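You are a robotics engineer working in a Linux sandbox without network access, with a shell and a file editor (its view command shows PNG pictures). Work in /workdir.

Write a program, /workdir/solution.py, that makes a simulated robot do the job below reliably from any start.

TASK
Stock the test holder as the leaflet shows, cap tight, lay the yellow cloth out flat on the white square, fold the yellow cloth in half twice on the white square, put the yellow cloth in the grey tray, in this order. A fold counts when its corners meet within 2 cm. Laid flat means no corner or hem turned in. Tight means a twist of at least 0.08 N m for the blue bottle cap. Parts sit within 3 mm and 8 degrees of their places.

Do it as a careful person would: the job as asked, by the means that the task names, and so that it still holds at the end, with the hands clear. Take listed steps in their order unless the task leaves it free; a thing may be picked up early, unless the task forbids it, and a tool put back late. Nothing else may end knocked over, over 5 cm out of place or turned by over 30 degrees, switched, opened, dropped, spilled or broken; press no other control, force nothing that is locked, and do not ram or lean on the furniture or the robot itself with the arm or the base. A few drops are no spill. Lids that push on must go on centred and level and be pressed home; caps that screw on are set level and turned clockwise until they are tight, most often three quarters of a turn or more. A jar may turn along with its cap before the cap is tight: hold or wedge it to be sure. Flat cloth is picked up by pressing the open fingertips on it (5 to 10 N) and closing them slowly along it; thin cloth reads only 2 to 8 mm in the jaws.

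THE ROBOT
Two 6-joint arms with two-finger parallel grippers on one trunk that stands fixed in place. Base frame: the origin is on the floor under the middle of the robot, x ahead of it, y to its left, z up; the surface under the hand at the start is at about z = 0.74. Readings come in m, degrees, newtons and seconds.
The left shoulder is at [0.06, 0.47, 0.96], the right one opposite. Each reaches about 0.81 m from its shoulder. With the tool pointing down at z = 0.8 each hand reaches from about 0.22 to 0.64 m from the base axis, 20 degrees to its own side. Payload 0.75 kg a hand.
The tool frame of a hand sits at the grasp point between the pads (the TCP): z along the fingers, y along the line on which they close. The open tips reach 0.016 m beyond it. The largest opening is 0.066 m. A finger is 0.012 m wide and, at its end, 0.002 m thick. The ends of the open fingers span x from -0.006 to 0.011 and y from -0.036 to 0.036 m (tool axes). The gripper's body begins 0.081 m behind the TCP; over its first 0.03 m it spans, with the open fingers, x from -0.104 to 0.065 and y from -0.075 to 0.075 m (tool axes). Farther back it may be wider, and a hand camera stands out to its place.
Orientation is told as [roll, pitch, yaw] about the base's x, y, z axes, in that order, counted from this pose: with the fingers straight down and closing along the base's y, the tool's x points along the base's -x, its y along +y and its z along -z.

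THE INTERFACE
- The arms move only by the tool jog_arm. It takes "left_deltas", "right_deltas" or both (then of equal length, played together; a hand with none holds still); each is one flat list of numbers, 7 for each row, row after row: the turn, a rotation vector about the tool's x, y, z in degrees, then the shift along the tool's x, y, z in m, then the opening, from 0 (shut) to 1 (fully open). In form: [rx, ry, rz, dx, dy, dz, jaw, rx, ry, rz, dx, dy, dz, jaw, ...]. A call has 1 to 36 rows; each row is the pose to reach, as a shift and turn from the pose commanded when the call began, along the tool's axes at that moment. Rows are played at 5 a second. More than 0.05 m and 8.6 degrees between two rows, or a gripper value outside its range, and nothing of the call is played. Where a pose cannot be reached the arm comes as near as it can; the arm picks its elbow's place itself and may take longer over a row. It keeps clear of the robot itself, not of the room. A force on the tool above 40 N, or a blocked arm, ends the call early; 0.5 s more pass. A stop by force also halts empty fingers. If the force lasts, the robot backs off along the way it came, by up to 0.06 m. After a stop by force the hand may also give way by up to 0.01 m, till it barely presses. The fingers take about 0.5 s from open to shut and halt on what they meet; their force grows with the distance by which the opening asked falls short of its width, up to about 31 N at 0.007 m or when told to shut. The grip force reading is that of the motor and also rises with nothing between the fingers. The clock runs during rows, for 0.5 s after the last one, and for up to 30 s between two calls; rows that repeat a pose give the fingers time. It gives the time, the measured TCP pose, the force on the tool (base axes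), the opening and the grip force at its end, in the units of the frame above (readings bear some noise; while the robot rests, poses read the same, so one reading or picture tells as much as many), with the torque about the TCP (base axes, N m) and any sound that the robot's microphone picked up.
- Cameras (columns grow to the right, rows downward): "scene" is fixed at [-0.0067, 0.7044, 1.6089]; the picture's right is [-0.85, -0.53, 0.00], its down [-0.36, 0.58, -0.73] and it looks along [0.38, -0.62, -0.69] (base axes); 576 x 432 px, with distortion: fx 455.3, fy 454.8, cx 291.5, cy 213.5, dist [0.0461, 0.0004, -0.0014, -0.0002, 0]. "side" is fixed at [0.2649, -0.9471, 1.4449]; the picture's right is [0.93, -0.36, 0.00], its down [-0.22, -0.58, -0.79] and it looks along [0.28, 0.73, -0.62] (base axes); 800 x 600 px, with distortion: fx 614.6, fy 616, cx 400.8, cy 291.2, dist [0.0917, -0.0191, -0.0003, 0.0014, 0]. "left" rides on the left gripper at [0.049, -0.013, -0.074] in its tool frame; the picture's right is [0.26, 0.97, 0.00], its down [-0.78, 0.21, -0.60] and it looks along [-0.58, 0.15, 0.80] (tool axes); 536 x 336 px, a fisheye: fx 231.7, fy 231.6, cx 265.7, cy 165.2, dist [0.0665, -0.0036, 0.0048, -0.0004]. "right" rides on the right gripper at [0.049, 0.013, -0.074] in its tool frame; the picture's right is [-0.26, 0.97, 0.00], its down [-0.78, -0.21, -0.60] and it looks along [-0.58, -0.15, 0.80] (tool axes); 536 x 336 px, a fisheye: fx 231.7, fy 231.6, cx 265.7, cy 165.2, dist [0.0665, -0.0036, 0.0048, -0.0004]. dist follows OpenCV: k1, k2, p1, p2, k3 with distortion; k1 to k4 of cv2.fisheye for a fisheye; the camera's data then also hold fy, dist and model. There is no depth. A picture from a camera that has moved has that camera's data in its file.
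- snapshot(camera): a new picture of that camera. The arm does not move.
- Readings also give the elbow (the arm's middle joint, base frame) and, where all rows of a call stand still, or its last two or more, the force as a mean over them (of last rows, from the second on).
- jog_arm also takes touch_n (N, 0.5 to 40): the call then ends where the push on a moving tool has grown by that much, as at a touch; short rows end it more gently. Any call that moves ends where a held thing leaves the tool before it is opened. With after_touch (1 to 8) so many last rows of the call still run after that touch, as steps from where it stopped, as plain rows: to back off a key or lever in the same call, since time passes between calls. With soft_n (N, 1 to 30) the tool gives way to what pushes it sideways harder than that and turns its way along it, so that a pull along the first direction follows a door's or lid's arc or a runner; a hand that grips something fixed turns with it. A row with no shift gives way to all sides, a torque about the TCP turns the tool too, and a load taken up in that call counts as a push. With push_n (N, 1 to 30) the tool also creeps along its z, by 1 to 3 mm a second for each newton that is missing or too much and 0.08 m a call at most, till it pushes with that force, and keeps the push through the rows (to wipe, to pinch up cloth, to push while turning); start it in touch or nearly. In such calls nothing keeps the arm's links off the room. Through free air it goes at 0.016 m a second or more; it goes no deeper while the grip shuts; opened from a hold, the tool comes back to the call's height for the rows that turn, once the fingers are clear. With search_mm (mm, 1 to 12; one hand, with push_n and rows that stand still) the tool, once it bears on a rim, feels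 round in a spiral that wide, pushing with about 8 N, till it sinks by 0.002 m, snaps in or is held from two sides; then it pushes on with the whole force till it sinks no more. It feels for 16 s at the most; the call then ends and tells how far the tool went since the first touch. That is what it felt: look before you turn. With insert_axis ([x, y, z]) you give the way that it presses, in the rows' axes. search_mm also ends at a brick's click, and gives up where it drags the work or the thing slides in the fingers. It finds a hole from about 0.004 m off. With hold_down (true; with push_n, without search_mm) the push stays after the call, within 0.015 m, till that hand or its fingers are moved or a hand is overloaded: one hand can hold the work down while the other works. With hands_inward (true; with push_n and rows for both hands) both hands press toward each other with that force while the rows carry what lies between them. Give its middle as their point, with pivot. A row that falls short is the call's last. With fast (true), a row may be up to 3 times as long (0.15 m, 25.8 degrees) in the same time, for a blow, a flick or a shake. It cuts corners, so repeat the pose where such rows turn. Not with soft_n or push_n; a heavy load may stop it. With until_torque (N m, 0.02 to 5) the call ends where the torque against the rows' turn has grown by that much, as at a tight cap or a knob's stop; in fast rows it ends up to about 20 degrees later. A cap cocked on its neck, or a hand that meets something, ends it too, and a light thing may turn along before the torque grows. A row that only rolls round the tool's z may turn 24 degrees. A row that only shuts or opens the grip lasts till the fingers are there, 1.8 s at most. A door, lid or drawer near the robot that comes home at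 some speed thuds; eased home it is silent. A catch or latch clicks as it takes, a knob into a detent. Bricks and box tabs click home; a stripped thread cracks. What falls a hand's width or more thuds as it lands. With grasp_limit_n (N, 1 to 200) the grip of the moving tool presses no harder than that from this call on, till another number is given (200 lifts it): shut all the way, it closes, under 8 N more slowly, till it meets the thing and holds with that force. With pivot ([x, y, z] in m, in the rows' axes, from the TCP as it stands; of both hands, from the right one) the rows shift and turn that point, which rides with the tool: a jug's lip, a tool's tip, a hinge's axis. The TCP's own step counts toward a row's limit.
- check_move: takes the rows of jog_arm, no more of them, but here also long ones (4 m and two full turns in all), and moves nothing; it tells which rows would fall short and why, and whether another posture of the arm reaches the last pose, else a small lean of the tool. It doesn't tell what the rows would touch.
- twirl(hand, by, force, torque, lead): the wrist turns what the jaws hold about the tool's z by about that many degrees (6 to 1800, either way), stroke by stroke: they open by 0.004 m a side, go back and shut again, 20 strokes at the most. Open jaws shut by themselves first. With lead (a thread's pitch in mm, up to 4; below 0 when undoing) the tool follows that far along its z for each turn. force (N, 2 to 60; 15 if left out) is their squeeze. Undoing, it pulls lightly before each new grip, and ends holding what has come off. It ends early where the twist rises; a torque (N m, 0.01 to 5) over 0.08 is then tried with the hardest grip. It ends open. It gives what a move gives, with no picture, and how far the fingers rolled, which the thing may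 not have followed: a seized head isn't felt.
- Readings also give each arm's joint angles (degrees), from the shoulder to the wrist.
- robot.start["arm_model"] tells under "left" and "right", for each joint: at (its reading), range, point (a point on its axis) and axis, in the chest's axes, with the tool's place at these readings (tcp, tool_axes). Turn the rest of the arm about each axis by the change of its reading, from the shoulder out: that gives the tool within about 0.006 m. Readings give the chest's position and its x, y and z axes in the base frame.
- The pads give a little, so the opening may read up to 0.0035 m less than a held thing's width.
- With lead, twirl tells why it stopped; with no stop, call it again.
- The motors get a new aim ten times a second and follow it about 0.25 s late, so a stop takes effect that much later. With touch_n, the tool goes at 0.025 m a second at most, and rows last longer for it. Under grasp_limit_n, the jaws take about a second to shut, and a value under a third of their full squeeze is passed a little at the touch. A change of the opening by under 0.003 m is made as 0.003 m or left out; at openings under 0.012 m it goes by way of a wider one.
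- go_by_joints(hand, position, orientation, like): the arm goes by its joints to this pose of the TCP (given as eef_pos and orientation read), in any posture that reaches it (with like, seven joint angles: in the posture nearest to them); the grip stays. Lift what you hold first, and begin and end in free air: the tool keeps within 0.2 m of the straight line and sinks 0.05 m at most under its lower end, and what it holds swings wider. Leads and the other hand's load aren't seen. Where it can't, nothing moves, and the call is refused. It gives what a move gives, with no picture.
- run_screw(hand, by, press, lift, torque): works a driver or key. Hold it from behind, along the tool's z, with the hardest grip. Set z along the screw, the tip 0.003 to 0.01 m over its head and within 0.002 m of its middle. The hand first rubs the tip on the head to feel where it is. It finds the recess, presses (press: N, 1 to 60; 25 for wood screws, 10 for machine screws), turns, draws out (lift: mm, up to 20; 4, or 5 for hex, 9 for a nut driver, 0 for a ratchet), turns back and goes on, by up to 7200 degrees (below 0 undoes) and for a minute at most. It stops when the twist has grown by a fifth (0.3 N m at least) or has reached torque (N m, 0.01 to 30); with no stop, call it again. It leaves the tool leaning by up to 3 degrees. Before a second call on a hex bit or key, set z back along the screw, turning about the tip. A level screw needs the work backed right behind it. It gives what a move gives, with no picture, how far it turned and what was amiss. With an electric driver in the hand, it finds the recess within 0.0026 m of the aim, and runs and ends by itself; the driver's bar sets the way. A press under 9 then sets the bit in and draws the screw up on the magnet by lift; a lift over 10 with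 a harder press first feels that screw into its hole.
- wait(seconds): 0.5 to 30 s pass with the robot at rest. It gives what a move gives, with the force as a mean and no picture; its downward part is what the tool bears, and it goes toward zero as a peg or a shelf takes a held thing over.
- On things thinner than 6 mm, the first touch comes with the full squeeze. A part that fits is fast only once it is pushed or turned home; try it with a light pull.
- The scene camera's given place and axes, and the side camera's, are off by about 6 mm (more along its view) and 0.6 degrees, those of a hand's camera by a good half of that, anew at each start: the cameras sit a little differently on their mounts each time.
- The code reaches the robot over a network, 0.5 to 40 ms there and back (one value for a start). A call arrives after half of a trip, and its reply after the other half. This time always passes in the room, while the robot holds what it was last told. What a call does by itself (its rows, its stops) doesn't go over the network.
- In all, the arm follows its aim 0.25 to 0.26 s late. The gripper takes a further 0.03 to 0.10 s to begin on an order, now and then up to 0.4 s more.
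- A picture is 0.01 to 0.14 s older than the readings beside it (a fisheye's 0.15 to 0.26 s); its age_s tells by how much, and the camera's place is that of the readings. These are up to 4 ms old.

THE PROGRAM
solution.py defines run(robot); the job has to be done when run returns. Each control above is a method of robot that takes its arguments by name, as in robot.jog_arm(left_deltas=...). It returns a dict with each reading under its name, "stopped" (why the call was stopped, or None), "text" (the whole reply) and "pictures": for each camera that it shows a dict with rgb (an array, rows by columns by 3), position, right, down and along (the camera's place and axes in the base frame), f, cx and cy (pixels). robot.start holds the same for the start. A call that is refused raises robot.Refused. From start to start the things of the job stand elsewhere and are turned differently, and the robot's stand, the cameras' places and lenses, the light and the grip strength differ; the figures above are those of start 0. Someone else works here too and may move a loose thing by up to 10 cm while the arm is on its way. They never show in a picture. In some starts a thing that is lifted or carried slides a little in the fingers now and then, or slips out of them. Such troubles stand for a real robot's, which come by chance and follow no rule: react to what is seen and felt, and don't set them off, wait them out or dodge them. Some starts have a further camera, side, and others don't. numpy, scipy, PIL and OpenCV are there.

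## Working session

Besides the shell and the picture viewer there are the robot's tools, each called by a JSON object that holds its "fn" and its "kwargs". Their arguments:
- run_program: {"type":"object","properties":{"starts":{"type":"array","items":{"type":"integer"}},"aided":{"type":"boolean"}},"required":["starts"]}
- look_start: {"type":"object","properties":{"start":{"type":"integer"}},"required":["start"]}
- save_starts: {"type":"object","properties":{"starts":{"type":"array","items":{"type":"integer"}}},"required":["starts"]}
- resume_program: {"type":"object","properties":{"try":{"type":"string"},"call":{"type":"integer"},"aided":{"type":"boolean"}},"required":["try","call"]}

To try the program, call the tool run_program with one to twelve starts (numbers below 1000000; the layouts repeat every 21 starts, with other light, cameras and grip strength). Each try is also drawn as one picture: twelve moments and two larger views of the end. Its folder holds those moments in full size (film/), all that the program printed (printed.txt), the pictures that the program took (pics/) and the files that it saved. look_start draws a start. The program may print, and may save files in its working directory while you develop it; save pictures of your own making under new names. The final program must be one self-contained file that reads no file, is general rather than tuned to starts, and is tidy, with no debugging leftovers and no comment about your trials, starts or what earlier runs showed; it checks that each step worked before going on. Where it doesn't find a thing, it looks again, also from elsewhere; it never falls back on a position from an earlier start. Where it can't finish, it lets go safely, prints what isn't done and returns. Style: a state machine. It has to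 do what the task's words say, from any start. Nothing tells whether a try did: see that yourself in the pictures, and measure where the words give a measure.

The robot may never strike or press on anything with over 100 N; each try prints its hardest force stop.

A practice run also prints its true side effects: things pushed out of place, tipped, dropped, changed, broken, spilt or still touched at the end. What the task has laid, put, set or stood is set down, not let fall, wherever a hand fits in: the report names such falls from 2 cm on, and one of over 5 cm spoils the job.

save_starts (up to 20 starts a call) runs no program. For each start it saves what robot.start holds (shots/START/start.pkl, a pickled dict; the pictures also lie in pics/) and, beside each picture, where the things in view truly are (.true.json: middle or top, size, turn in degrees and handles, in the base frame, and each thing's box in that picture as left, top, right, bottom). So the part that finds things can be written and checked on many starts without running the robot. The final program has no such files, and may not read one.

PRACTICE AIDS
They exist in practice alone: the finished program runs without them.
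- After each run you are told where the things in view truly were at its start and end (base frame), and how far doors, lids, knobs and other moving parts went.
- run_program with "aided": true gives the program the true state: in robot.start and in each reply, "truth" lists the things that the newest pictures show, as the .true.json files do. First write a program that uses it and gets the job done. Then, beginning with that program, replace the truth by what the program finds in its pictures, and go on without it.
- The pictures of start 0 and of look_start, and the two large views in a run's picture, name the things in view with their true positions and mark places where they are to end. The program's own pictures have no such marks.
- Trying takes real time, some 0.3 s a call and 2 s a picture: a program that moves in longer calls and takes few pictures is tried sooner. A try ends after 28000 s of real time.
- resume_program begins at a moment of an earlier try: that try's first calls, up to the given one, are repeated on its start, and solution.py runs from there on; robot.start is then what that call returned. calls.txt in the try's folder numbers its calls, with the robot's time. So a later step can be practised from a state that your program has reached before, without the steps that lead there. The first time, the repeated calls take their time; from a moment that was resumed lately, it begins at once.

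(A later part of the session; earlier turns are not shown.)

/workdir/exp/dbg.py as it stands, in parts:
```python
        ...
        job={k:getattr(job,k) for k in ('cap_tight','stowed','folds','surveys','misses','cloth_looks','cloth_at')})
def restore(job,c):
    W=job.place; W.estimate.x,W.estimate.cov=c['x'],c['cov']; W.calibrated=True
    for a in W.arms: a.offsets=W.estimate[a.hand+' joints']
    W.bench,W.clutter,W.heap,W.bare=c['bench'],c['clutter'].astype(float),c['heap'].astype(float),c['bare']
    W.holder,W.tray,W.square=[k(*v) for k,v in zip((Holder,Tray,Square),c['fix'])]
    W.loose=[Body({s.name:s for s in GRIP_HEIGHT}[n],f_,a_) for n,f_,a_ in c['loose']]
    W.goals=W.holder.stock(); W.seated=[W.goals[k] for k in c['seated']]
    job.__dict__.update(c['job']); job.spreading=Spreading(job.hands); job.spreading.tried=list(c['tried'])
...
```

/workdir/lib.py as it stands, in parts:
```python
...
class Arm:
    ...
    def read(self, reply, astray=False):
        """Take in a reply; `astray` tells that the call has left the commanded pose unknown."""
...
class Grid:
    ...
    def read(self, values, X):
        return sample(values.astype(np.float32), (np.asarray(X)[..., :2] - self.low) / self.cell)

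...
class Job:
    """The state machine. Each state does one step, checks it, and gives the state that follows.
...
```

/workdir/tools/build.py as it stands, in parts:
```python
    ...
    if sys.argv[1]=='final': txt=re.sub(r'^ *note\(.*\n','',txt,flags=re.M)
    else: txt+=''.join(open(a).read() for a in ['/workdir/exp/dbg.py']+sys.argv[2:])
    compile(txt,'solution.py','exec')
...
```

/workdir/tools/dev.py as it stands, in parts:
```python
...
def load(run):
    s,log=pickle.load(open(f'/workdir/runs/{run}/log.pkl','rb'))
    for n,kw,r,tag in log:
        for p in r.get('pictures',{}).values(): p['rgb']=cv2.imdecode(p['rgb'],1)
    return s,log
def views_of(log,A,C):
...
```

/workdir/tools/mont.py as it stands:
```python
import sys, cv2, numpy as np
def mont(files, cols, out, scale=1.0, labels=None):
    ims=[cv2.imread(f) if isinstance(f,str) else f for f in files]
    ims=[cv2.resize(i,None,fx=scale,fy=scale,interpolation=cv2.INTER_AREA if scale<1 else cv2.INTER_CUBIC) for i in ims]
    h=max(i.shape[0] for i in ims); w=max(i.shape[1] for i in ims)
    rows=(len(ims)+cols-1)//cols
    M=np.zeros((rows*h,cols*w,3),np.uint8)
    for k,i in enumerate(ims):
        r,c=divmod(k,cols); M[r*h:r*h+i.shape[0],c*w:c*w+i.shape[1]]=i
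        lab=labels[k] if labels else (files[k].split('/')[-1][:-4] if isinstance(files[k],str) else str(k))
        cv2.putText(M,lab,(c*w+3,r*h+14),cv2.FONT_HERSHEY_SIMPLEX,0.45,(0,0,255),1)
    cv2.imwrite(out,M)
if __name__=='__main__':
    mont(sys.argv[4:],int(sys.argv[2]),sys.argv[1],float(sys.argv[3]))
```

View /workdir/view/b.png

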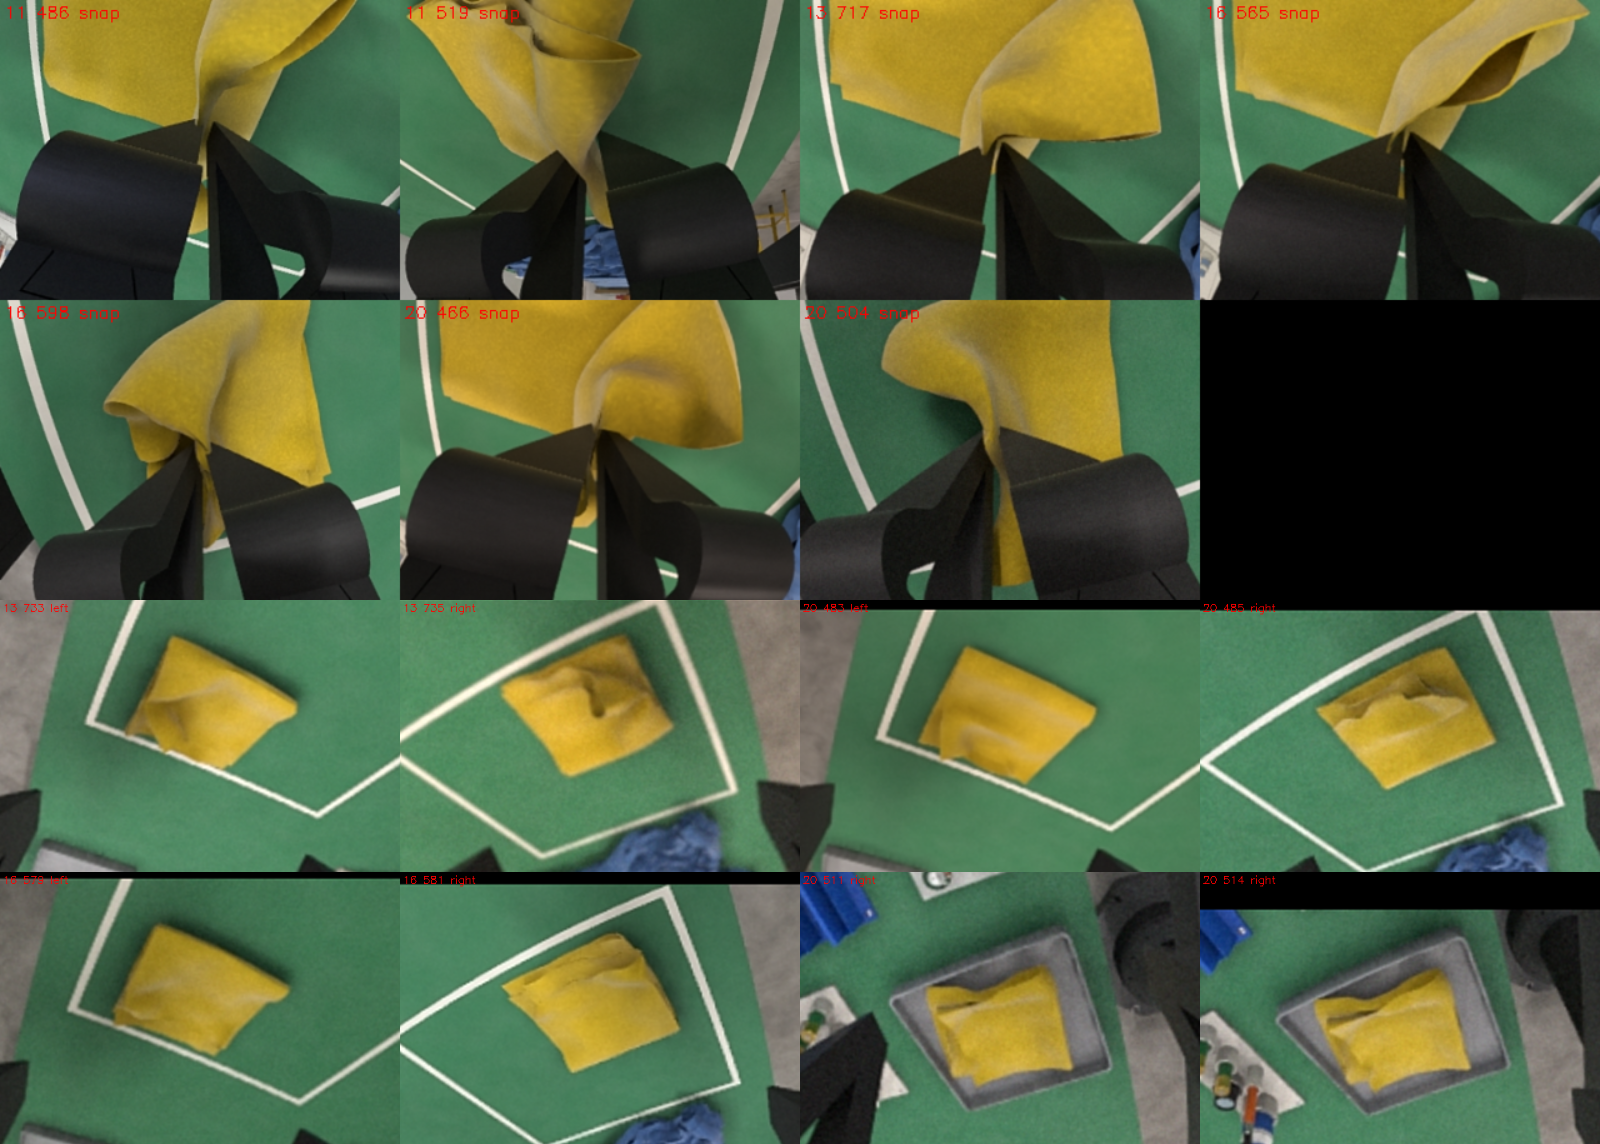

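```bash
cd /workdir && which gcc cc g++ clang tcc; ls -t exp | head -30 | tr '\n' ' '; echo; ls runs | sed -n '/^02[89]/,$p' | grep -v ^045 | tr '\n' ' '; echo; for f in exp/c9*.py exp/e6.py; do echo "## $f $(wc -l <$f)"; head -c 500 $f | tr '\n' ';' | cut -c1-420; echo; done
```

```text
stop.txt dbg.py par.txt c9.py c10.py c9a.py ses.py c8.py c7.py c6.py c5.py c4.py c1.py cl0.py old_cloth.txt c3.py c2.py e6.py e5.py e4.py rec.py e3.py e2.py e1.py 
028_start9 029_start9 030_start9 031_start9 032_start9 033_start9 034_start9 035_start9 036_start9 037_start9 038_start9 039_start9 040_start9 041_start9 042_start9 043_start9 044_start9 
## exp/c9.py 12
def main(rb):;    W=session(rb); clear_all(W); H=Hands(W); params();    O=cached_outline(rb,H,W.square.origin[:2]-[0.05,0]);    if 'f' in steps:;        C=Flip.plan(H,O); print(C.cost,C.pinches[0].arm.hand,C.pinches[0].heading); C.run(); O=see(rb,H,O.centre-[0,0.065]);    if 'p' in steps:;        arm=W.arms[0]; c=O.centre+flat(-90)*(O.reach(O.centre,-90)-0.012);        pose=H.pose(arm,H.point(c+[0.022,0],0.003),90,Tr

## exp/c9a.py 12
def wsnap(H,arm,label,more=True):;    rb=H.place.robot; rb.tag=label; rb.snapshot(camera=arm.hand); rb.tag='';    if more: debug(H,label);def cached_outline(rb,H,c):;    st=re.search(r'start(\d+)',os.getcwd()).group(1); f=f'/workdir/cal/o{st}_{round(H.place.arms[0].reply["t"])}.pkl';    if os.path.exists(f):;        O=Outline.__new__(Outline); O.mask=pickle.load(open(f,'rb')); O.whole=True; O.measure(); return O;    

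## exp/e6.py 28
def note(*a): print('    ',*a);def main(rb):;    W=session(rb);    goals=[W.holder.seat(k) for k in range(6)];    order=[(0,goals[0]),('cap',Body(CAP,goals[0].at(0.066)))]+list(enumerate(goals))[1:];    fails=0;    for k,goal in order:;        while k not in W.seated and fails<4:;            C=None;            try:;                c=[b for b in W.loose if b.shape is goal.shape];                if not c: raise Moved('
which: no gcc in (/usr/local/sbin:/usr/local/bin:/usr/sbin:/usr/bin:/sbin:/bin)
which: no cc in (/usr/local/sbin:/usr/local/bin:/usr/sbin:/usr/bin:/sbin:/bin)
which: no g++ in (/usr/local/sbin:/usr/local/bin:/usr/sbin:/usr/bin:/sbin:/bin)
which: no clang in (/usr/local/sbin:/usr/local/bin:/usr/sbin:/usr/bin:/sbin:/bin)
which: no tcc in (/usr/local/sbin:/usr/local/bin:/usr/sbin:/usr/bin:/sbin:/bin)
```

```bash
cd /workdir && for r in 028 029 030 031 032 033 034 035 036 037 038; do echo "# $r"; cat runs/${r}_start9/out.txt 2>/dev/null | grep -v -E "^ *(File|Traceback|\^|~)" | tr -s ' ' | cut -c1-190 | tail -5; done | head -64; grep -n "def second" -A14 exp/old_cloth.txt runs/028_start9/solution.py | head -30 | cut -c1-200
```

```text
# 028
 180 29 (0.27, 0.772, [[438, 77, 752], [451, -33, 741], [449, -30, 742], [437, 20, 744]])
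 tip [392. 0. 746.] 0.002 [-0.9 1.5 2.2]
 tip [389. -8. 746.] 0.016 [-6.3 9.9 1.8]
44 331.9 area 0.3 True [0.399 0.01 ] 0 [147. 131. 81.] [101. 156. 169.] gaps [25. 52. 41. 16.] 
 true (0.3, 0.776, [[436, 49, 750], [451, -33, 741], [449, -31, 742], [426, -89, 759]])
# 029
 tip [427. -6. 742.] 0.0252 [ 0.8 -2.7 9.8]
 tip [427. -1. 741.] 0.0119 [-2.4 -5.5 12.7]
 tip [429. 4. 741.] 0.002 [ 2.2 -1.7 11.1]
 up 54 (0.46, 0.805, [[447, 226, 741], [443, 10, 784], [479, 6, 775], [441, 219, 742]])
 tip [427. 22. 786.] 0.002 [-3.9 -5.7 -1.1]
# 030
 flip_fold(rb,H,cached_outline(rb,H,W.square.origin[:2]-[0.05,0]))
 H.lead({arm:[arc(115),arc(135),at(L/2+r+P['over'],0.045,P['tilt3'])]},step=0.015); wsnap(H,arm,'155')
 while not move(ways, **options):
 raise Failed(f"the {arm.hand} hand has no straight way to {np.round(poses[-1][0], 3)}")
<run_path>.Failed: the left hand has no straight way to [ 0.391 -0.016 0.8 ]
# 031
 tip [390. -11. 741.] 0.0119 [-0.5 -2.8 12.4]
 tilt 20.42
 tip [391. -7. 741.] 0.0044 [-0.8 -6.7 16.2]
 up 45 (0.47, 0.795, [[439, 227, 741], [443, -28, 741], [442, -25, 755], [432, 230, 742]])
 tip [391. -4. 788.] 0.002 [-0.3 0.1 -3.7]
# 032
 180 17 (0.25, 0.776, [[408, 30, 773], [451, -34, 741], [450, -33, 742], [416, -7, 776]])
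 tip [399. -3. 749.] 0.0017 [ 0.2 -1.1 3.5]
 tip [400. -8. 749.] 0.0156 [-5.6 9.7 3.1]
32 312.6 area 0.29 True [0.389 0.011] 0 [133. 129. 125.] [145. 145. 143.] gaps [ 8. 22. 3. 4.] 
 true (0.29, 0.766, [[441, -48, 755], [451, -34, 741], [450, -33, 742], [429, -63, 742]])
# 033
 tip [406. -5. 748.] 0.0241 [-5.9 9.5 2.1]
 swept 18 (0.27, 0.761, [[434, -16, 761], [451, -34, 741], [449, -36, 741], [444, -30, 754]])
 tip [404. -35. 759.] 0.0241 [-5.5 9.2 2.2]
31 311.6 area 0.28 True [0.39 0.031] 0 [135. 131. 129.] [135. 133. 129.] gaps [4. 7. 4. 7.] 
 true (0.27, 0.761, [[434, -16, 761], [451, -34, 741], [449, -36, 741], [444, -30, 754]])
# 034
 try: main(rb)
 C=Flip.plan(H,O); print(C.cost,C.pinches[0].arm.hand,C.pinches[0].heading); C.run(); O=see(rb,H,O.centre-[0,0.065])
 return cls.best(courses, "fold the cloth again")
 raise Failed(f"the hands find no way to {what}")
<run_path>.Failed: the hands find no way to fold the cloth again
# 035
 hang 38 (0.1, 0.914, [[458, -470, 792], [432, -457, 780], [435, -467, 784], [444, -481, 792]])
 down 40 (0.24, 0.775, [[435, -491, 757], [407, -448, 744], [410, -477, 744], [432, -502, 760]])
48 320.2 area 0.27 True [ 0.381 -0.43 ] 2 [135. 133. 129.] [127. 131. 131.] gaps [ 8. 18. 13. 3.] 
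 true (0.24, 0.77, [[434, -491, 755], [405, -447, 745], [410, -477, 744], [431, -502, 756]])
tray [ 0.36 -0.426 0.738] 6.692544609167103
# 036
 shut [-0.563 -4.453 2.601] 0.0044 5.3
 180 11 (0.27, 0.776, [[437, -11, 752], [451, -34, 741], [446, -42, 741], [426, -14, 776]])
 open 14 (0.27, 0.773, [[445, 8, 744], [451, -34, 741], [445, -41, 741], [435, -25, 772]])
28 316.0 area 0.28 True [0.39 0.029] -2 [133. 130. 131.] [133. 139. 139.] gaps [ 5. 9. 5. 10.] 
 true (0.27, 0.774, [[443, -9, 744], [451, -34, 741], [445, -41, 741], [440, -41, 753]])
# 037
 shut [ 2.482 -4.661 3.221] 0.0075 5.6
 180 11 (0.34, 0.772, [[479, 149, 741], [451, -34, 741], [445, -44, 741], [445, -18, 763]])
 open 14 (0.35, 0.771, [[480, 150, 741], [451, -34, 741], [444, -45, 741], [446, -20, 759]])
30 316.9 area 0.34 True [0.402 0.041] -15 [ 87. 132. 134.] [136. 175. 195.] gaps [20. 18. 12. 68.] 
 true (0.34, 0.77, [[475, 125, 741], [451, -34, 741], [442, -47, 741], [442, -49, 751]])
# 038
 shut [-0.51 -6.767 2.906] 0.0037 23.7
 180 11 (0.27, 0.792, [[441, -9, 751], [451, -34, 741], [446, -37, 741], [437, -10, 774]])
 open 14 (0.27, 0.786, [[444, -8, 752], [451, -34, 741], [446, -37, 741], [438, -27, 770]])
runs/028_start9/solution.py:2079:    def second(cls, hands, outline, middle, inset):
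runs/028_start9/solution.py-2080-        """One hand takes both layers, at some distance from the first fold; the new fold comes to lie to the right."""
runs/028_start9/solution.py-2081-        along = outline.axis_near(90)
runs/028_start9/solution.py-2082-        spot = outline.midway(outline.centre, along)
runs/028_start9/solution.py-2083-        spot = spot + flat(along + 90) * (outline.reach(spot, along + 90) - inset)
runs/028_start9/solution.py-2084-        edge = np.array([spot[0], middle[1] - CLOTH_SIDE / 2 + 0.005])
runs/028_start9/solution.py-2085-        pinches = [Pinch(hands, arm, spot, along + side, flat(along - 90)) for arm in hands.place.arms for side in (90, -90)]
runs/028_start9/solution.py-2086-        return cls.best((cls(hands, [pinch], 90 - along, -90, edge) for pinch in pinches), "fold the cloth again")
runs/028_start9/solution.py-2087-
runs/028_start9/solution.py-2088-    def run(self):
runs/028_start9/solution.py-2089-        hands = self.hands
runs/028_start9/solution.py-2090-        hands.take(self.pinches, retry=False)
runs/028_start9/solution.py-2091-        self.follow(self.rise, self.width + 0.004, 0.02)
runs/028_start9/solution.py-2092-        debug(hands, "hang")
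runs/028_start9/solution.py-2093-        self.follow(self.fall, self.width + 0.004, 0.018)
```

```bash
cd /workdir && cut -c1-230 exp/cl0.py | grep -n -E -A12 "def (clear_all|sweep|clear)" | head -40; cut -c1-200 exp/c8.py | head -14; cat > /tmp/p.py <<'E'
import json,glob
for s in range(21):
    T={}
    for f in glob.glob(f'/workdir/shots/{s}/pics/*.true.json'):
        d=json.load(open(f)); d=d if isinstance(d,list) else d.get('things',d)
        for t in d: T[t['name']+str([round(x,2) for x in t.get('centre',[0])[:2]])]=t
    P=[(t['name'].split()[-1],[round(x*100) for x in t['centre'][:2]]) for t in T.values() if t['name'] in('cleaner bottle','black loupe','orange brush','green test cell','blue bottle cap') and t['centre'][1]>-0.16 and t['centre'][0]<0.64]
    print(s,' '.join(f'{n}{p}' for n,p in P).replace(', ',','))
E
python3 /tmp/p.py
```

```text
17:def clear_all(W):
18-    W.loose=[b for b in W.loose if b.middle[1]<-0.17 or b.middle[0]>0.66]; W.heap=W.heap*0
19-def debug(H,label=''):
20-    rb=H.place.robot; rb.tag=label; rb.snapshot(camera='side' if 'side' in rb.start['pictures'] else 'scene'); rb.tag=''; print('   ',label,len(rb.log),ctruth(rb))
21-def mark(H,C):
22-    print('  ',type(C).__name__,round(C.cost,1),[(p.arm.hand[0],p.spot,round(wrap(p.heading))) for p in C.pinches],'turn',round(C.turn),'way',getattr(C,'way',''))
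23-    H.shot['marks']+=[(p.spot,p.heading) for p in C.pinches]; pickle.dump(SHOTS,open('shots.pkl','wb')); return C
24-def is_flat(O):
25-    a=O.axis_near(0); w=np.r_[O.widths(a),O.widths(a+90)]
26-    return w.min()>0.238 and w.max()<0.268 and O.gaps.max()<0.016
27-def aim_of(H):
28-    W=H.place; sq=W.square.origin[:2]; R=W.arms[1]
29-    for s in np.linspace(0,1,5):
def flip_fold(rb,H,O):
    arm=H.place.arms[0]; along=O.axis_near(-90); way=flat(along)
    mid=O.midway(O.centre,along+90)+flat(along+90)*P['off']; edge=mid-way*O.reach(mid,along+180); far=mid+way*O.reach(mid,along)
    here,flip=scrape2(H,arm,edge,along,*[P[k] for k in 'a b d push side travel'.split()])
    at=lambda s,h,t=0:edge_pose(H,arm,edge+way*s,h,along,t,flip)[0]
    L=norm(far-edge); s0=(here-edge)@way; e=L-P['b']+P['end']; t3=P['tilt3']; print('   s0',s0,'L',L)
    H.lead({arm:[at(s0,0.012,12),at(0.07,0.06,12),at(L/2,0.08,10)]},step=0.015)
    H.lead({arm:[at(e-0.04,0.055,t3),at(e-0.008,0.022,t3),at(e,P['low'],t3)]},step=0.012); wsnap(H,arm,'180')
    H.lead({arm:[at(e+P['drift'],P['low'],t3)]},opening=P['open']); wsnap(H,arm,'open')
    H.lead({arm:[at(e+P['sweep'],P['sweep_h'],t3)]},step=0.008); wsnap(H,arm,'swept')
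    H.lead({arm:[at(e+P['sweep'],0.07)]},step=0.02)
    return see(rb,H,(far+mid)/2)
def main(rb):
    W=session(rb); clear_all(W); H=Hands(W); print(P)
0 loupe[45,-14] brush[54,-14] cap[64,-12]
1 bottle[59,-10] loupe[50,-8] cell[56,12] cap[58,-2]
2 cap[50,-8]
3 bottle[45,-8] loupe[51,-11] brush[59,-10]
4 brush[59,-8] cell[55,-15] cell[64,-15] cap[53,0]
5 brush[56,-13]
6 bottle[62,6] brush[61,-13] cap[47,-14]
7 bottle[54,4] brush[62,12] cell[56,-14] cell[49,-16]
8 bottle[56,-16] brush[61,6] cell[59,-10]
9 loupe[62,0] brush[64,-9] cell[54,-13]
10 brush[63,-10] cell[48,2] cell[54,1] cap[50,-4]
11 bottle[54,-3] loupe[56,-9] cell[48,-5] cap[62,-8]
12 bottle[42,11] loupe[57,-7] brush[62,9] cell[53,-6] cell[57,1] cap[55,5]
13 loupe[62,2] brush[62,-13] cell[50,-15] cap[44,-14]
14 bottle[62,-13] loupe[57,-2] brush[63,13] cell[58,6] cell[57,-8] cap[42,12]
15 cell[49,5] cell[59,-8] cap[57,1]
16 bottle[60,4] loupe[57,-4]
17 bottle[57,-11]
18 bottle[42,-11] cell[58,-16]
19 loupe[59,-15] brush[56,-1] cell[53,-9] cell[51,-2] cell[58,-10]
20 cell[54,-14]
```

```bash
cd /workdir && cat > tools/sn.py <<'E'
"""sn.py cols run:call,call ... : wrist snapshots at or before those calls (cropped round the fingers)"""
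import sys; sys.path.insert(0,'/workdir/tools')
from dev import *
ims=[];L=[]
for a in sys.argv[2:]:
    run,calls=a.split(':'); log=pickle.load(open(f'/workdir/runs/{run}/log.pkl','rb'))[1]
    lo,_,hi=calls.partition('-')
    ks=[k for k in range(int(lo)-1,int(hi)) if log[k][0]=='snapshot'] if hi else [max(k for k in range(int(c)) if log[k][0]=='snapshot') for c in calls.split(',')]
    for k in ks:
        n,kw,r,tag=log[k]; im=cv2.imdecode(r['pictures'][kw['camera']]['rgb'],1)[...,::-1]
        ims.append(np.ascontiguousarray(cv2.resize(im[40:290,108:428],(384,300),interpolation=cv2.INTER_CUBIC))); L.append(f'{run[9:]} {k+1} {tag}')
mont(ims,int(sys.argv[1]),'/workdir/view/b.png',labels=L)
E
python3 tools/sn.py 4 045_start6:96-122 045_start2:164-172 045_start2:232-246 045_start10:195-206; grep -E "^(95|163|231|186|204) " -A7 runs/045_start{6,2,10}/out.txt | grep -E "pick|gripped|sits|home" | cut -c1-150;  grep -E "^204 " -A8 runs/045_start15/out.txt | cut -c1-150; grep -B1 -A6 "sits cell" runs/045_start15/out.txt | grep sits | head -12
```

```text
runs/045_start6/out.txt-      pick 0.84 [0.974] [-0.481 -0.448  0.015]
runs/045_start6/out.txt-      gripped [ 1.391 -0.349  0.935] 0.022
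runs/045_start2/out.txt-      pick 0.85 [0.841] [-1.826  0.609  0.033]
runs/045_start2/out.txt-      gripped [3.039 2.246 5.666] 0.0
runs/045_start2/out.txt-pick up: the fingers did not find the brush
runs/045_start2/out.txt-      sits bottle 0.73 0.89 [ 0.325 -0.613  1.922]
runs/045_start2/out.txt-      sits cap 0.76 0.93 [ 0.26  -0.488  0.295]
runs/045_start2/out.txt-      sits loupe 0.65 0.89 [ 0.404 -0.401 -0.036]
runs/045_start2/out.txt-      pick 0.84 [0.902] [-3.321  0.258  0.001]
runs/045_start2/out.txt-      gripped [1.224 0.381 1.685] 0.0084
runs/045_start10/out.txt-      pick 0.68 [0.914] [-0.186  0.805 -0.006]
runs/045_start10/out.txt-      gripped [-0.662 -0.405 -0.793] 0.0126
runs/045_start10/out.txt-      home [ 0.72   0.117 -0.793] [ 0.9 -0.2  7.4]
runs/045_start10/out.txt-      sits cell 0.74 0.47 [ 1.331  0.02  -0.425]
204 302.6 cell right [583, -75, 765] direct lean [30, 30] askew 0
      pick 0.8 [0.779] [ 0.125 -0.868  0.007]
      gripped [-0.806 -0.843 -2.245] 0.0127
      hold 0.16 [ 1.155 -0.24   1.803] 2.1
      slid? 0.22 [ 9.62  -0.462  2.858] 14.2
      enter [ 0.402 -0.207 -6.254] [ 1.7 -0.2  1.4]
      home [-0.229 -0.107 -0.365] [-4.1 -1.8  4.9]
      sits cell 0.79 0.57 [ 0.107  0.15  -1.419]
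225 335.7 cell right [647, -62, 765] direct lean [45, 45] askew 0
      sits brush 0.35 0.14 [-1.071 -0.476 -0.328]
      sits cell 0.45 0.07 [0.121 0.17  1.677]
      sits cell 0.38 0.08 [-0.104  0.056 -0.054]
      sits cell 0.53 0.07 [0.198 0.901 0.206]
      sits cell 0.79 0.57 [ 0.107  0.15  -1.419]
      sits brush 0.87 0.76 [ 1.012  0.456 -0.268]
      sits cell 0.81 0.47 [-0.436  0.1   -0.187]
      sits cell 0.45 0.07 [-0.135  0.535 -1.654]
      sits cell 0.37 0.07 [ 0.582  0.247 -0.815]
      sits brush 0.85 0.76 [0.444 0.557 0.833]
      sits cell 0.78 0.41 [-0.051  0.534  0.035]
      sits cell 0.46 0.08 [ 0.091  0.396 -1.668]
```

View /workdir/view/b.png

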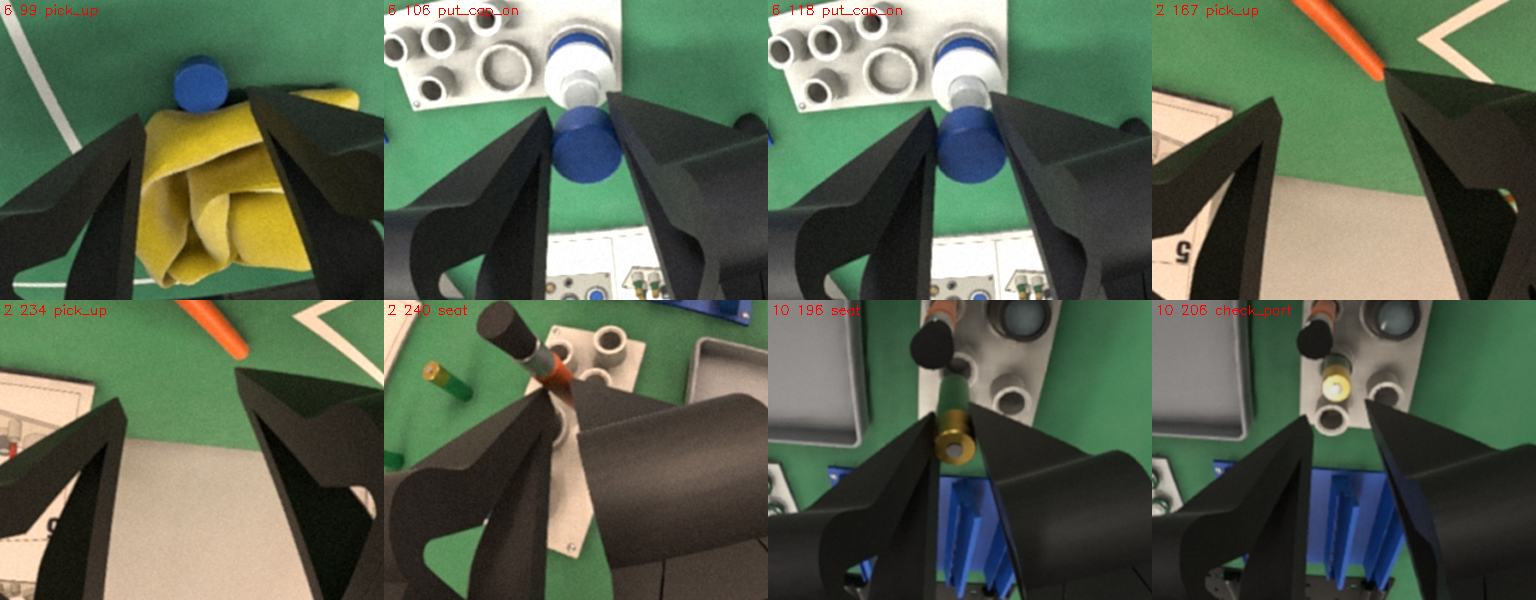

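```bash
cd /workdir && cat > tools/nw.py <<'E'
"""workplaces and views from runs of the new harness"""
import sys; sys.path.insert(0,'/workdir/tools')
from dev import *
import lib
src=open('/workdir/exp/dbg.py').read(); exec(src[src.index('def restore'):src.index('def note')])
def job_at(run,call=1e9):
    start,S=pickle.load(open(f'/workdir/runs/{run}/states.pkl','rb')); c=[x for x in S if x[0]<=call][-1]
    J=Job(types.SimpleNamespace(start=start)); restore(J,c[3]); return J
def all_views(run,J=None):
    J=J or job_at(run); s,log=load(run); W=J.place; A={a.hand:a for a in W.arms}
    return J,views_of(log,A,{a.hand:W.cameras[a] for a in W.arms}),log
def truth_of(v,name): return [t for t in v.truth or [] if t['name']==name]
E
cat > /tmp/a.py <<'E'
import sys; sys.path.insert(0,'/workdir/tools')
from nw import *
J,V,log=all_views('045_start6')
for v in V:
    if 96<v.k<140:
        for t in truth_of(v,'blue bottle cap'): p,R=v.tool; print(v.k,v.tag,t['centre'],t['tilt'],'tool',p*1e3,'own',(t['centre']-p)@R*1e3)
for k in range(99,112): n,kw,r,tag=log[k]; print(k+1,n,{a:b for a,b in kw.items() if 'deltas' not in a},r.get('right_eef_pos'),r.get('right_opening'),r.get('right_wrist_force'),(r.get('stopped') or '')[:50])
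J,V,log=all_views('045_start2')
for v in V:
    if 164<v.k<172 or 232<v.k<246:
        for t in truth_of(v,'orange brush'): p,R=v.tool; print(v.k,v.tag,t['centre'],t['tilt'],t['yaw'],'tool',p*1e3,'own',(t['centre']-p)@R*1e3)
for k in [*range(166,171),*range(233,246)]: n,kw,r,tag=log[k]; print(k+1,n,{a:b for a,b in kw.items() if 'deltas' not in a and a!='insert_axis'},r.get('right_eef_pos'),r.get('right_opening'),r.get('right_wrist_force'),(r.get('stopped') or '')[:50])
E
python3 /tmp/a.py | cut -c1-200; grep -h -E "^ +hold" -A1 runs/045_start*/out.txt | grep -c slid; grep -h -B4 "slid?" runs/045_start{0,1,11,13,16,20}/out.txt | grep -E "^[0-9]|hold|slid" | cut -c1-110
```

```text
99 pick_up [0.471, -0.144, 0.747] 0 tool [ 473.57 -144.91  798.5 ] own [-2.63 -0.85 51.5 ]
106 put_cap_on [0.539, -0.393, 0.841] 4 tool [ 530.6  -397.72  849.54] own [-9.09  3.19  8.54]
118 put_cap_on [0.537, -0.393, 0.841] 1 tool [ 528.77 -398.13  849.28] own [-9.08  3.61  8.2 ]
130 put_cap_on [0.537, -0.392, 0.842] 2 tool [ 528.21 -397.65  849.91] own [-9.69  4.03  7.85]
100 jog_arm {} [0.472, -0.1411, 0.784] 0.0366 [1.8, 1.2, 2.8] 
101 jog_arm {'touch_n': 18} [0.4722, -0.1422, 0.7614] 0.0366 [1.3, 1.6, 2.4] 
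102 jog_arm {} [0.471, -0.1436, 0.7592] 0.0366 [9.1, 7.2, -4.2] 
103 jog_arm {} [0.4713, -0.1434, 0.7597] 0.022 [8.5, 6.6, 0.1] 
104 jog_arm {} [0.5313, -0.3935, 0.8528] 0.0217 [1.0, 0.9, 2.5] 
105 wait {'seconds': 0.5} [0.5314, -0.3935, 0.8512] 0.0217 [0.5, 0.5, 2.2] 
106 snapshot {'camera': 'right'} None None None 
107 jog_arm {} [0.5316, -0.3941, 0.8422] 0.0217 [1.1, -0.5, 2.2] 
108 jog_arm {} [0.5302, -0.3932, 0.8409] 0.0217 [-0.4, -1.3, 2.2] 
109 jog_arm {} [0.5296, -0.3934, 0.8388] 0.0217 [-3.5, -1.2, 1.3] 
110 jog_arm {} [0.5299, -0.3915, 0.8381] 0.0214 [-0.6, -0.5, 1.9] 
111 jog_arm {} [0.5314, -0.3916, 0.8362] 0.0214 [-4.6, -1.0, 10.9] 
112 jog_arm {'push_n': 8, 'search_mm': 4, 'insert_axis': [-0.0025302813403207027, -0.008052755067800614, 0.9999643747715007]} [0.5311, -0.3921, 0.8356] 0.0211 [-2.5, -1.2, 8.7] 
167 pick_up [0.652, -0.107, 0.745] 90 159.0 tool [ 652.46 -102.39  796.68] own [32.41  6.14 40.04]
234 pick_up [0.656, -0.108, 0.745] 90 156.0 tool [ 660.14 -110.87  796.67] own [35.84 13.94 34.87]
240 seat [0.551, -0.444, 0.834] 8 -122.0 tool [ 558.57 -418.79  846.98] own [ 2.41 19.16 22.1 ]
167 snapshot {'camera': 'right'} None None None 
168 jog_arm {} [0.6486, -0.1176, 0.7777] 0.027 [-4.7, -2.1, 2.9] 
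169 jog_arm {'touch_n': 18} [0.6476, -0.1184, 0.7527] 0.027 [-12.0, -7.5, 3.1] 
170 jog_arm {} [0.6506, -0.1151, 0.758] 0.0 [5.2, 2.6, -0.8] stopped in row 3 (right hand): the held thing left
171 go_by_joints {'hand': 'right', 'position': [0.657443231401842, -0.1111681705474406, 0.7811251460860502], 'orientation': [-13.460516747222261, -32.24156006728591, 59.790325308974346], 'like': [30.0
234 snapshot {'camera': 'right'} None None None 
235 jog_arm {} [0.6484, -0.1163, 0.7732] 0.0273 [0.5, 0.3, 2.4] 
236 jog_arm {'touch_n': 18} [0.6474, -0.116, 0.7497] 0.0273 [-9.2, -4.2, 3.4] 
237 jog_arm {} [0.6485, -0.1139, 0.752] 0.0084 [-8.0, -3.2, 3.6] 
238 jog_arm {} [0.5518, -0.434, 0.8579] 0.0078 [1.8, 0.7, 2.3] 
239 wait {'seconds': 0.5} [0.5518, -0.4344, 0.8571] 0.0078 [1.1, 1.8, 2.1] 
240 snapshot {'camera': 'right'} None None None 
241 jog_arm {} [0.5517, -0.434, 0.8476] 0.0078 [1.3, 0.2, 2.9] 
242 jog_arm {} [0.5511, -0.4351, 0.8472] 0.0078 [1.1, -0.4, 1.9] 
243 jog_arm {} [0.5506, -0.4353, 0.8446] 0.0078 [1.2, -0.4, 2.1] 
244 jog_arm {} [0.5521, -0.4343, 0.8447] 0.0078 [0.0, 0.6, 2.6] 
245 jog_arm {} [0.5539, -0.4348, 0.8441] 0.0078 [-4.2, -1.0, 10.9] 
246 jog_arm {'push_n': 8, 'search_mm': 4} [0.552, -0.4329, 0.8347] 0.0 [1.6, 1.0, -1.2] stopped in row 3 (right hand): the held thing left
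35
240 323.8 cell right [619, -367, 770] direct lean [0, 0] askew 0
      hold 0.23 [-0.981  0.333  0.825] 0.6
      slid? 0.26 [-5.049 -0.109 12.081] 6.7
441 516.1 brush left [661, 134, 743] [350, 160, 743] lean [36, 35] askew 20
      hold 0.19 [ 0.154 -0.203  1.037] 0.0
      slid? 0.22 [-4.183 -0.014 10.398] 6.8
479 579.5 cell right [590, -285, 763] direct lean [0, 0] askew 0
      hold 0.21 [-0.972  0.384  0.384] 0.5
      slid? 0.35 [-7.483 -0.192  2.527] 15.3
500 607.2 cell right [648, -174, 763] direct lean [30, 30] askew 0
      hold 0.17 [1.31  0.024 4.048] 1.8
      slid? 0.17 [1.31  0.024 4.048] 1.8
211 308.8 cell right [558, -299, 766] direct lean [0, 0] askew 0
      hold 0.24 [-0.426  0.388  1.68 ] 0.1
      slid? 0.32 [-4.071 -0.672 12.673] 6.0
234 336.9 cell right [504, -145, 767] direct lean [0, 0] askew 0
      hold 0.28 [-1.266  0.293  0.314] 0.2
      slid? 0.29 [-3.855 -0.066  8.004] 7.2
75 109.8 bottle right [350, 10, 777] direct lean [0, 0] askew 0
      hold 0.25 [0.873 0.802 0.898] 0.8
      slid? 0.77 [ 0.227  0.75  10.933] 0.4
173 236.7 loupe right [572, -44, 758] direct lean [30, 30] askew 0
      hold 0.23 [-0.324  0.116 -1.115] 0.0
      slid? 0.58 [-6.717  0.178  4.523] 8.2
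190 244.4 cell right [547, -192, 765] direct lean [0, 0] askew 0
      hold 0.29 [-0.769 -0.006  0.826] 0.3
      slid? 0.37 [-5.942 -0.19  -1.317] 14.2
```

```bash
cd /workdir && cat src/d_shapes.py; sed -n '/^class View/,/^def /p' src/c_views.py | head -60; sed -n '/^def likeness/,/^class /p' src/c_views.py src/e_scene.py | head -50
```

```text
# ---------------------------------------------------------------- colours and shapes

def likeness(colour, rgb):
    """How much balanced colours look like a named one, from 0 to 1."""
    red, green, blue = np.moveaxis(np.log(rgb + 8), -1, 0)
    r, b, light = red - green, blue - green, green - np.log(136.0)
    neutral = lambda: ramp(r, -0.42, -0.25) * ramp(r, 0.4, 0.25) * ramp(b, -0.42, -0.28) * ramp(b, 0.35, 0.2)
    return {
        "bench": lambda: ramp(r, -0.22, -0.36) * ramp(b, 0.0, -0.12) * ramp(b, -0.62, -0.48) * ramp(light, -1.2, -0.9),
        "green": lambda: ramp(r, -0.5, -0.75) * ramp(b, -0.2, -0.4),
        "yellow": lambda: ramp(r, -0.45, -0.25) * ramp(r, 0.5, 0.35) * ramp(b - r, -0.1, -0.3),
        "cloth": lambda: ramp(r, -0.3, -0.1) * ramp(r, 0.65, 0.5) * ramp(b - r, -0.15, -0.35),
        "orange": lambda: ramp(r, 0.2, 0.4),
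        "blue": lambda: ramp(b, 0.1, 0.3) * ramp(r, -0.1, -0.3),
        "white": lambda: neutral() * ramp(light, -0.9, -0.5),
        "black": lambda: ramp(r, -0.4, -0.25) * ramp(b, 0.35, 0.2) * ramp(light, -0.6, -0.9),
        "glass": lambda: ramp(b, -0.2, -0.08) * ramp(b, 0.35, 0.2) * ramp(light, -0.7, -0.4),
    }[colour]()


class Shape:
    """A turned shape. Each node of its outline, from the foot's middle round to the top's middle,
    is a height and a radius in mm and the colour from there to the next node."""

    def __init__(self, name, nodes):
        self.name = name
        self.heights, self.radii = 0.001 * np.array([node[:2] for node in nodes], float).T
        self.colours = [node[2] for node in nodes[:-1]]
        self.length, self.radius = self.heights.max(), self.radii.max()
        bends = np.abs(np.diff(np.arctan2(np.diff(self.heights), np.diff(self.radii))))
        self.rings = [k + 1 for k, bend in enumerate(bends) if bend > 0.6 or self.colours[k] != self.colours[k + 1]]

    def radius_at(self, height):
        return np.interp(height, np.maximum.accumulate(self.heights[1:-1]), self.radii[1:-1])

    def stretches(self):
        nodes = np.stack([self.heights, self.radii], 1)
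        return zip(nodes, nodes[1:], self.colours)

    def skin(self):
        """Points on the surface, their normals and their colours."""
        points, normals, colours = [], [], []
        for (h0, r0), (h1, r1), colour in self.stretches():
            span = np.hypot(h1 - h0, r1 - r0)
            count = int(np.ceil(span / 0.012)) if colour and span > 0.004 else 0
            for s in (np.arange(count) + 0.5) / max(count, 1):
                points.append(circle(8) * (r0 + (r1 - r0) * s) + UP * (h0 + (h1 - h0) * s))
                normals.append((circle(8) * (h1 - h0) - UP * (r1 - r0)) / span)
                colours += [colour] * 8
        return np.vstack(points), np.vstack(normals), np.array(colours)


class Body:
    """A turned shape somewhere in the room."""

    def __init__(self, shape, foot, axis=UP):
        self.shape, self.foot, self.axis = shape, np.array(foot, float), unit(axis)

    def at(self, height):
        return self.foot + self.axis * height

    @property
    def middle(self):
        return self.at(self.shape.length / 2)

    @property
    def skin(self):
        return self.shape.skin()[0] @ frame_around(self.axis).T + self.foot

    def moved(self, p, R):
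        return Body(self.shape, p + R @ self.foot, R @ self.axis)

    def seen_from(self, p, R):
        return self.moved(-R.T @ p, R.T)

    def distance(self, X):
        """Roughly how far points lie outside the body; below 0 inside."""
        height = (X - self.foot) @ self.axis
        out = norm(X - self.foot - height[..., None] * self.axis) - self.shape.radius_at(height)
        beyond = np.maximum(-height, height - self.shape.length)
        return np.minimum(np.maximum(out, beyond), 0) + np.hypot(np.maximum(out, 0), np.maximum(beyond, 0))

    def edges(self, eye):
        """Points on the lines that the body shows from there, and the lines' directions."""
        shape, frame = self.shape, frame_around(self.axis)
        x, y, level = (eye - self.foot) @ frame
        points, tangents = [], []
        for h, r in zip(shape.heights[shape.rings], shape.radii[shape.rings]):
            ring = circle(int(8 + r * 1500))
            points.append(ring * r + UP * h)
            tangents.append(np.cross(UP, ring))
        for (h0, r0), (h1, r1), _ in shape.stretches():
            cosine = (r0 + (r1 - r0) / (h1 - h0) * (level - h0)) / np.hypot(x, y) if h1 - h0 > 0.003 else 1
            count = int((h1 - h0) / 0.002)
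            for angle in np.arccos(cosine) * np.array([-1, 1]) if abs(cosine) < 0.95 else []:
                out = toward(np.degrees(np.arctan2(y, x) + angle))
                line = out * (r1 - r0) + UP * (h1 - h0)
                points.append(out * r0 + UP * h0 + np.outer((np.arange(count) + 0.5) / count, line))
                tangents.append(np.tile(unit(line), (count, 1)))
        return self.foot + np.vstack(points) @ frame.T, np.vstack(tangents) @ frame.T


def in_sight(view, points, bodies):
    """Which points neither a finger nor one of some bodies hides."""
    seen = view.sees(points)
    steps = np.r_[0.001:0.01:0.002, 0.01:0.12:0.004]
    along = points[:, None] + unit(view.t - points)[:, None] * steps[:, None]
    for body in bodies:
        if norm(body.middle - points).min() < 0.15:
            seen &= body.distance(along).min(1) > -0.0003
    return seen


def find_lines(view, points, tangents, reach, width=None):
    """Look across lines of a model for edges in the picture, or for bright stripes of a given width.
    Gives where they were found, the direction across, and how clear each is."""
    uv = view.pixels(points)
    along = unit(view.pixels(points + 1e-4 * tangents) - uv)
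    across = np.stack([-along[:, 1], along[:, 0]], 1)
    offsets = np.linspace(-reach, reach, 2 * int(np.ceil(reach / 0.5)) + 1)
    spots = uv[:, None] + across[:, None] * offsets[:, None]

    def colour(shift):
        return sum(view.colours(spots + (across * np.reshape(shift, (-1, 1)) + along * k)[:, None]) for k in (-1, 0, 1)) / 3

    if width is None:
        half = max(0.9, reach / 5)
        strength = norm(colour(half) - colour(-half))
    else:
        shifted = view.pixels(points + width * np.cross(UP, tangents))
        half = np.maximum(0.8 * np.abs(np.sum((shifted - uv) * across, 1)), 1.3)
        first, second, middle = (colour(k * half)[..., 0] for k in (-1, 1, 0))
        third = (colour(0.3 * half)[..., 0] + colour(-0.3 * half)[..., 0] + middle) / 3
        strength = 2 * np.sqrt(np.maximum(third - first, 0) * np.maximum(third - second, 0))
    peak = (strength[:, 1:-1] >= strength[:, :-2]) & (strength[:, 1:-1] > strength[:, 2:])
    best = 1 + np.argmax(peak * strength[:, 1:-1] * np.exp(-(offsets[1:-1] / reach) ** 2), 1)
    before, top, after = (strength[np.arange(len(uv)), best + k] for k in (-1, 0, 1))
    offset = offsets[best] + (offsets[1] - offsets[0]) * np.clip((after - before) / (2 * (2 * top - before - after) + 1e-6), -0.5, 0.5)
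    return uv + across * offset[:, None], across, peak.any(1) * ramp(top, 5, 30)


def fit_motion(views, lines, centre, freedoms, reaches=(0.006, 0.003, 0.0015, 0.001)):
    """The small motion about a centre that lays a model's lines on those in the pictures.
    `lines(view, p, R)` gives groups of points, tangents and stripe width for the model so moved, and each row
    of `freedoms` is a likely turn and shift. Gives the motion and the share of the lines that were met."""
    freedoms, amounts = np.array(freedoms, float), np.zeros(len(freedoms))
    p, R, met = np.zeros(3), np.eye(3), 0.0
    for reach in reaches:
        rows = [np.zeros((0, len(freedoms) + 3))]
        for view in views:
            scale = view.lens.focal[0] / norm(centre - view.t)
            for points, tangents, width in lines(view, p, R):
                if len(points):
                    found, across, clear = find_lines(view, points, tangents, max(reach * scale, 1.6), width)
                    uv = view.pixels(points)
                    moves = np.cross(freedoms[:, None, :3], points - centre) + freedoms[:, None, 3:]
                    slopes = np.sum((view.pixels(points + 0.01 * moves) - uv) * across, -1).T / 0.01
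                    miss = np.sum((found - uv) * across, 1) + slopes @ amounts
                    rows.append(np.column_stack([slopes, miss, clear, np.full(len(uv), max(reach * scale / 3, 0.6))]))
        rows = np.vstack(rows)
        slopes, (miss, clear, spread) = rows[:, :-3], rows[:, -3:].T
        for _ in range(5):
            weight = clear / (1 + ((miss - slopes @ amounts) / spread) ** 2) / (2 * spread) ** 2
            amounts = np.linalg.solve(slopes.T * weight @ slopes + np.eye(len(freedoms)), slopes.T * weight @ miss)
        R = rotation(amounts @ freedoms[:, :3])
        p = centre + amounts @ freedoms[:, 3:] - R @ centre
        met = np.sum((clear > 0.1) & (np.abs(miss - slopes @ amounts) < 1.0)) / (len(miss) + 10)
    return p, R, met


def shifts(*vectors):
    return [np.r_[0.0, 0.0, 0.0, vector] for vector in vectors]


def turns(*vectors):
    return [np.r_[np.radians(vector), 0.0, 0.0, 0.0] for vector in vectors]


def fit_body(views, body, centre, freedoms, others=(), **options):
    """A body moved to where its edges lie in the pictures, and how well they agree."""
    def lines(view, p, R):
        moved = body.moved(p, R)
        points, tangents = moved.edges(view.t)
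        seen = in_sight(view, points, [moved, *others])
        return [(points[seen], tangents[seen], None)]

    p, R, met = fit_motion(views, lines, centre, freedoms, **options)
    return body.moved(p, R), met


BOTTLE = Shape("bottle", [(0, 0, "white"), (0, 17, "white"), (22.5, 17, "blue"), (44.5, 17, "white"), (50.5, 17, "white"),
                          (59.5, 8.5, "white"), (70, 8.3, "white"), (70, 0)])
CAP = Shape("cap", [(0, 0, None), (0, 9.5, "blue"), (0, 12.4, "blue"), (14.7, 12.4, "blue"), (14.7, 0)])
LOUPE = Shape("loupe", [(0, 0, None), (0, 13.8, "black"), (14, 13.8, "black"), (23, 11, "black"), (29.4, 11.2, None),
                        (29.4, 8.8, "glass"), (29.4, 0)])
BRUSH = Shape("brush", [(0, 0, "orange"), (0, 4.8, "orange"), (70, 4.8, "white"), (82, 4, "black"), (96, 4.8, "black"), (96, 0)])
CELL = Shape("cell", [(0, 0, None), (0, 7, "green"), (35, 7, "yellow"), (49, 7, "yellow"), (49, 0)])
class View:
    """A picture of a hand's camera, and where that camera truly stood according to the estimate."""

    def __init__(self, camera, picture):
        arm = camera.arm
        self.camera, self.lens, self.opening = camera, camera.lens, arm.opening
        self.rgb = np.ascontiguousarray(picture["rgb"])
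        self.gains = camera.balance(self.rgb)
        self.slip = np.zeros(6)
        R = picture_axes(picture) @ camera.told[0].T
        q = arm.chain.posture(picture["position"] - R @ camera.told[1], R)
        self.q = (q + arm.q) / 2 if q is not None and np.abs(q - arm.q).max() < 0.006 else arm.q.copy()
        self.locate()

    def locate(self):
        """Work out the camera's pose and how it depends on the estimate (turn first, then shift)."""
        estimate, arm, mount = self.camera.estimate, self.camera.arm, self.camera.mount
        q = self.q + estimate[arm.hand + " joints"]
        p, axes = arm.chain.pose(q)
        R, t = axes @ mount[0], p + axes @ mount[1]
        J = arm.chain.jacobian(q, t)[[3, 4, 5, 0, 1, 2]]
        self.gain = np.zeros((6, len(estimate.x)))
        self.gain[:, estimate.slots[arm.hand + " joints"]] = J
        self.gain[:, estimate.slots[arm.hand + " camera"]] = np.kron(np.eye(2), axes)
        self.play = np.diag(np.square([2e-4] * 3 + [1e-4] * 3)) + J @ J.T * np.radians(0.04) ** 2
        self.R, self.t = rotation(self.slip[:3]) @ R, t + self.slip[3:]
        axes = self.R @ mount[0].T
        self.tool = self.t - axes @ mount[1], axes

    def depth(self):
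        return self.camera.sight_depth(self.opening)

    @property
    def clear(self):
        return self.depth > 1

    def pixels(self, X):
        return self.lens.pixels((np.asarray(X) - self.t) @ self.R)

    def sees(self, X, uv=None):
        return sample(self.depth, self.pixels(X) if uv is None else uv) > norm(X - self.t) - 0.002

    def colours(self, uv):
        return sample(self.rgb, uv).astype(np.float32) * self.gains

    def rays(self, uv):
        return self.lens.directions(uv) @ self.R.T


def spot_features(view):
```

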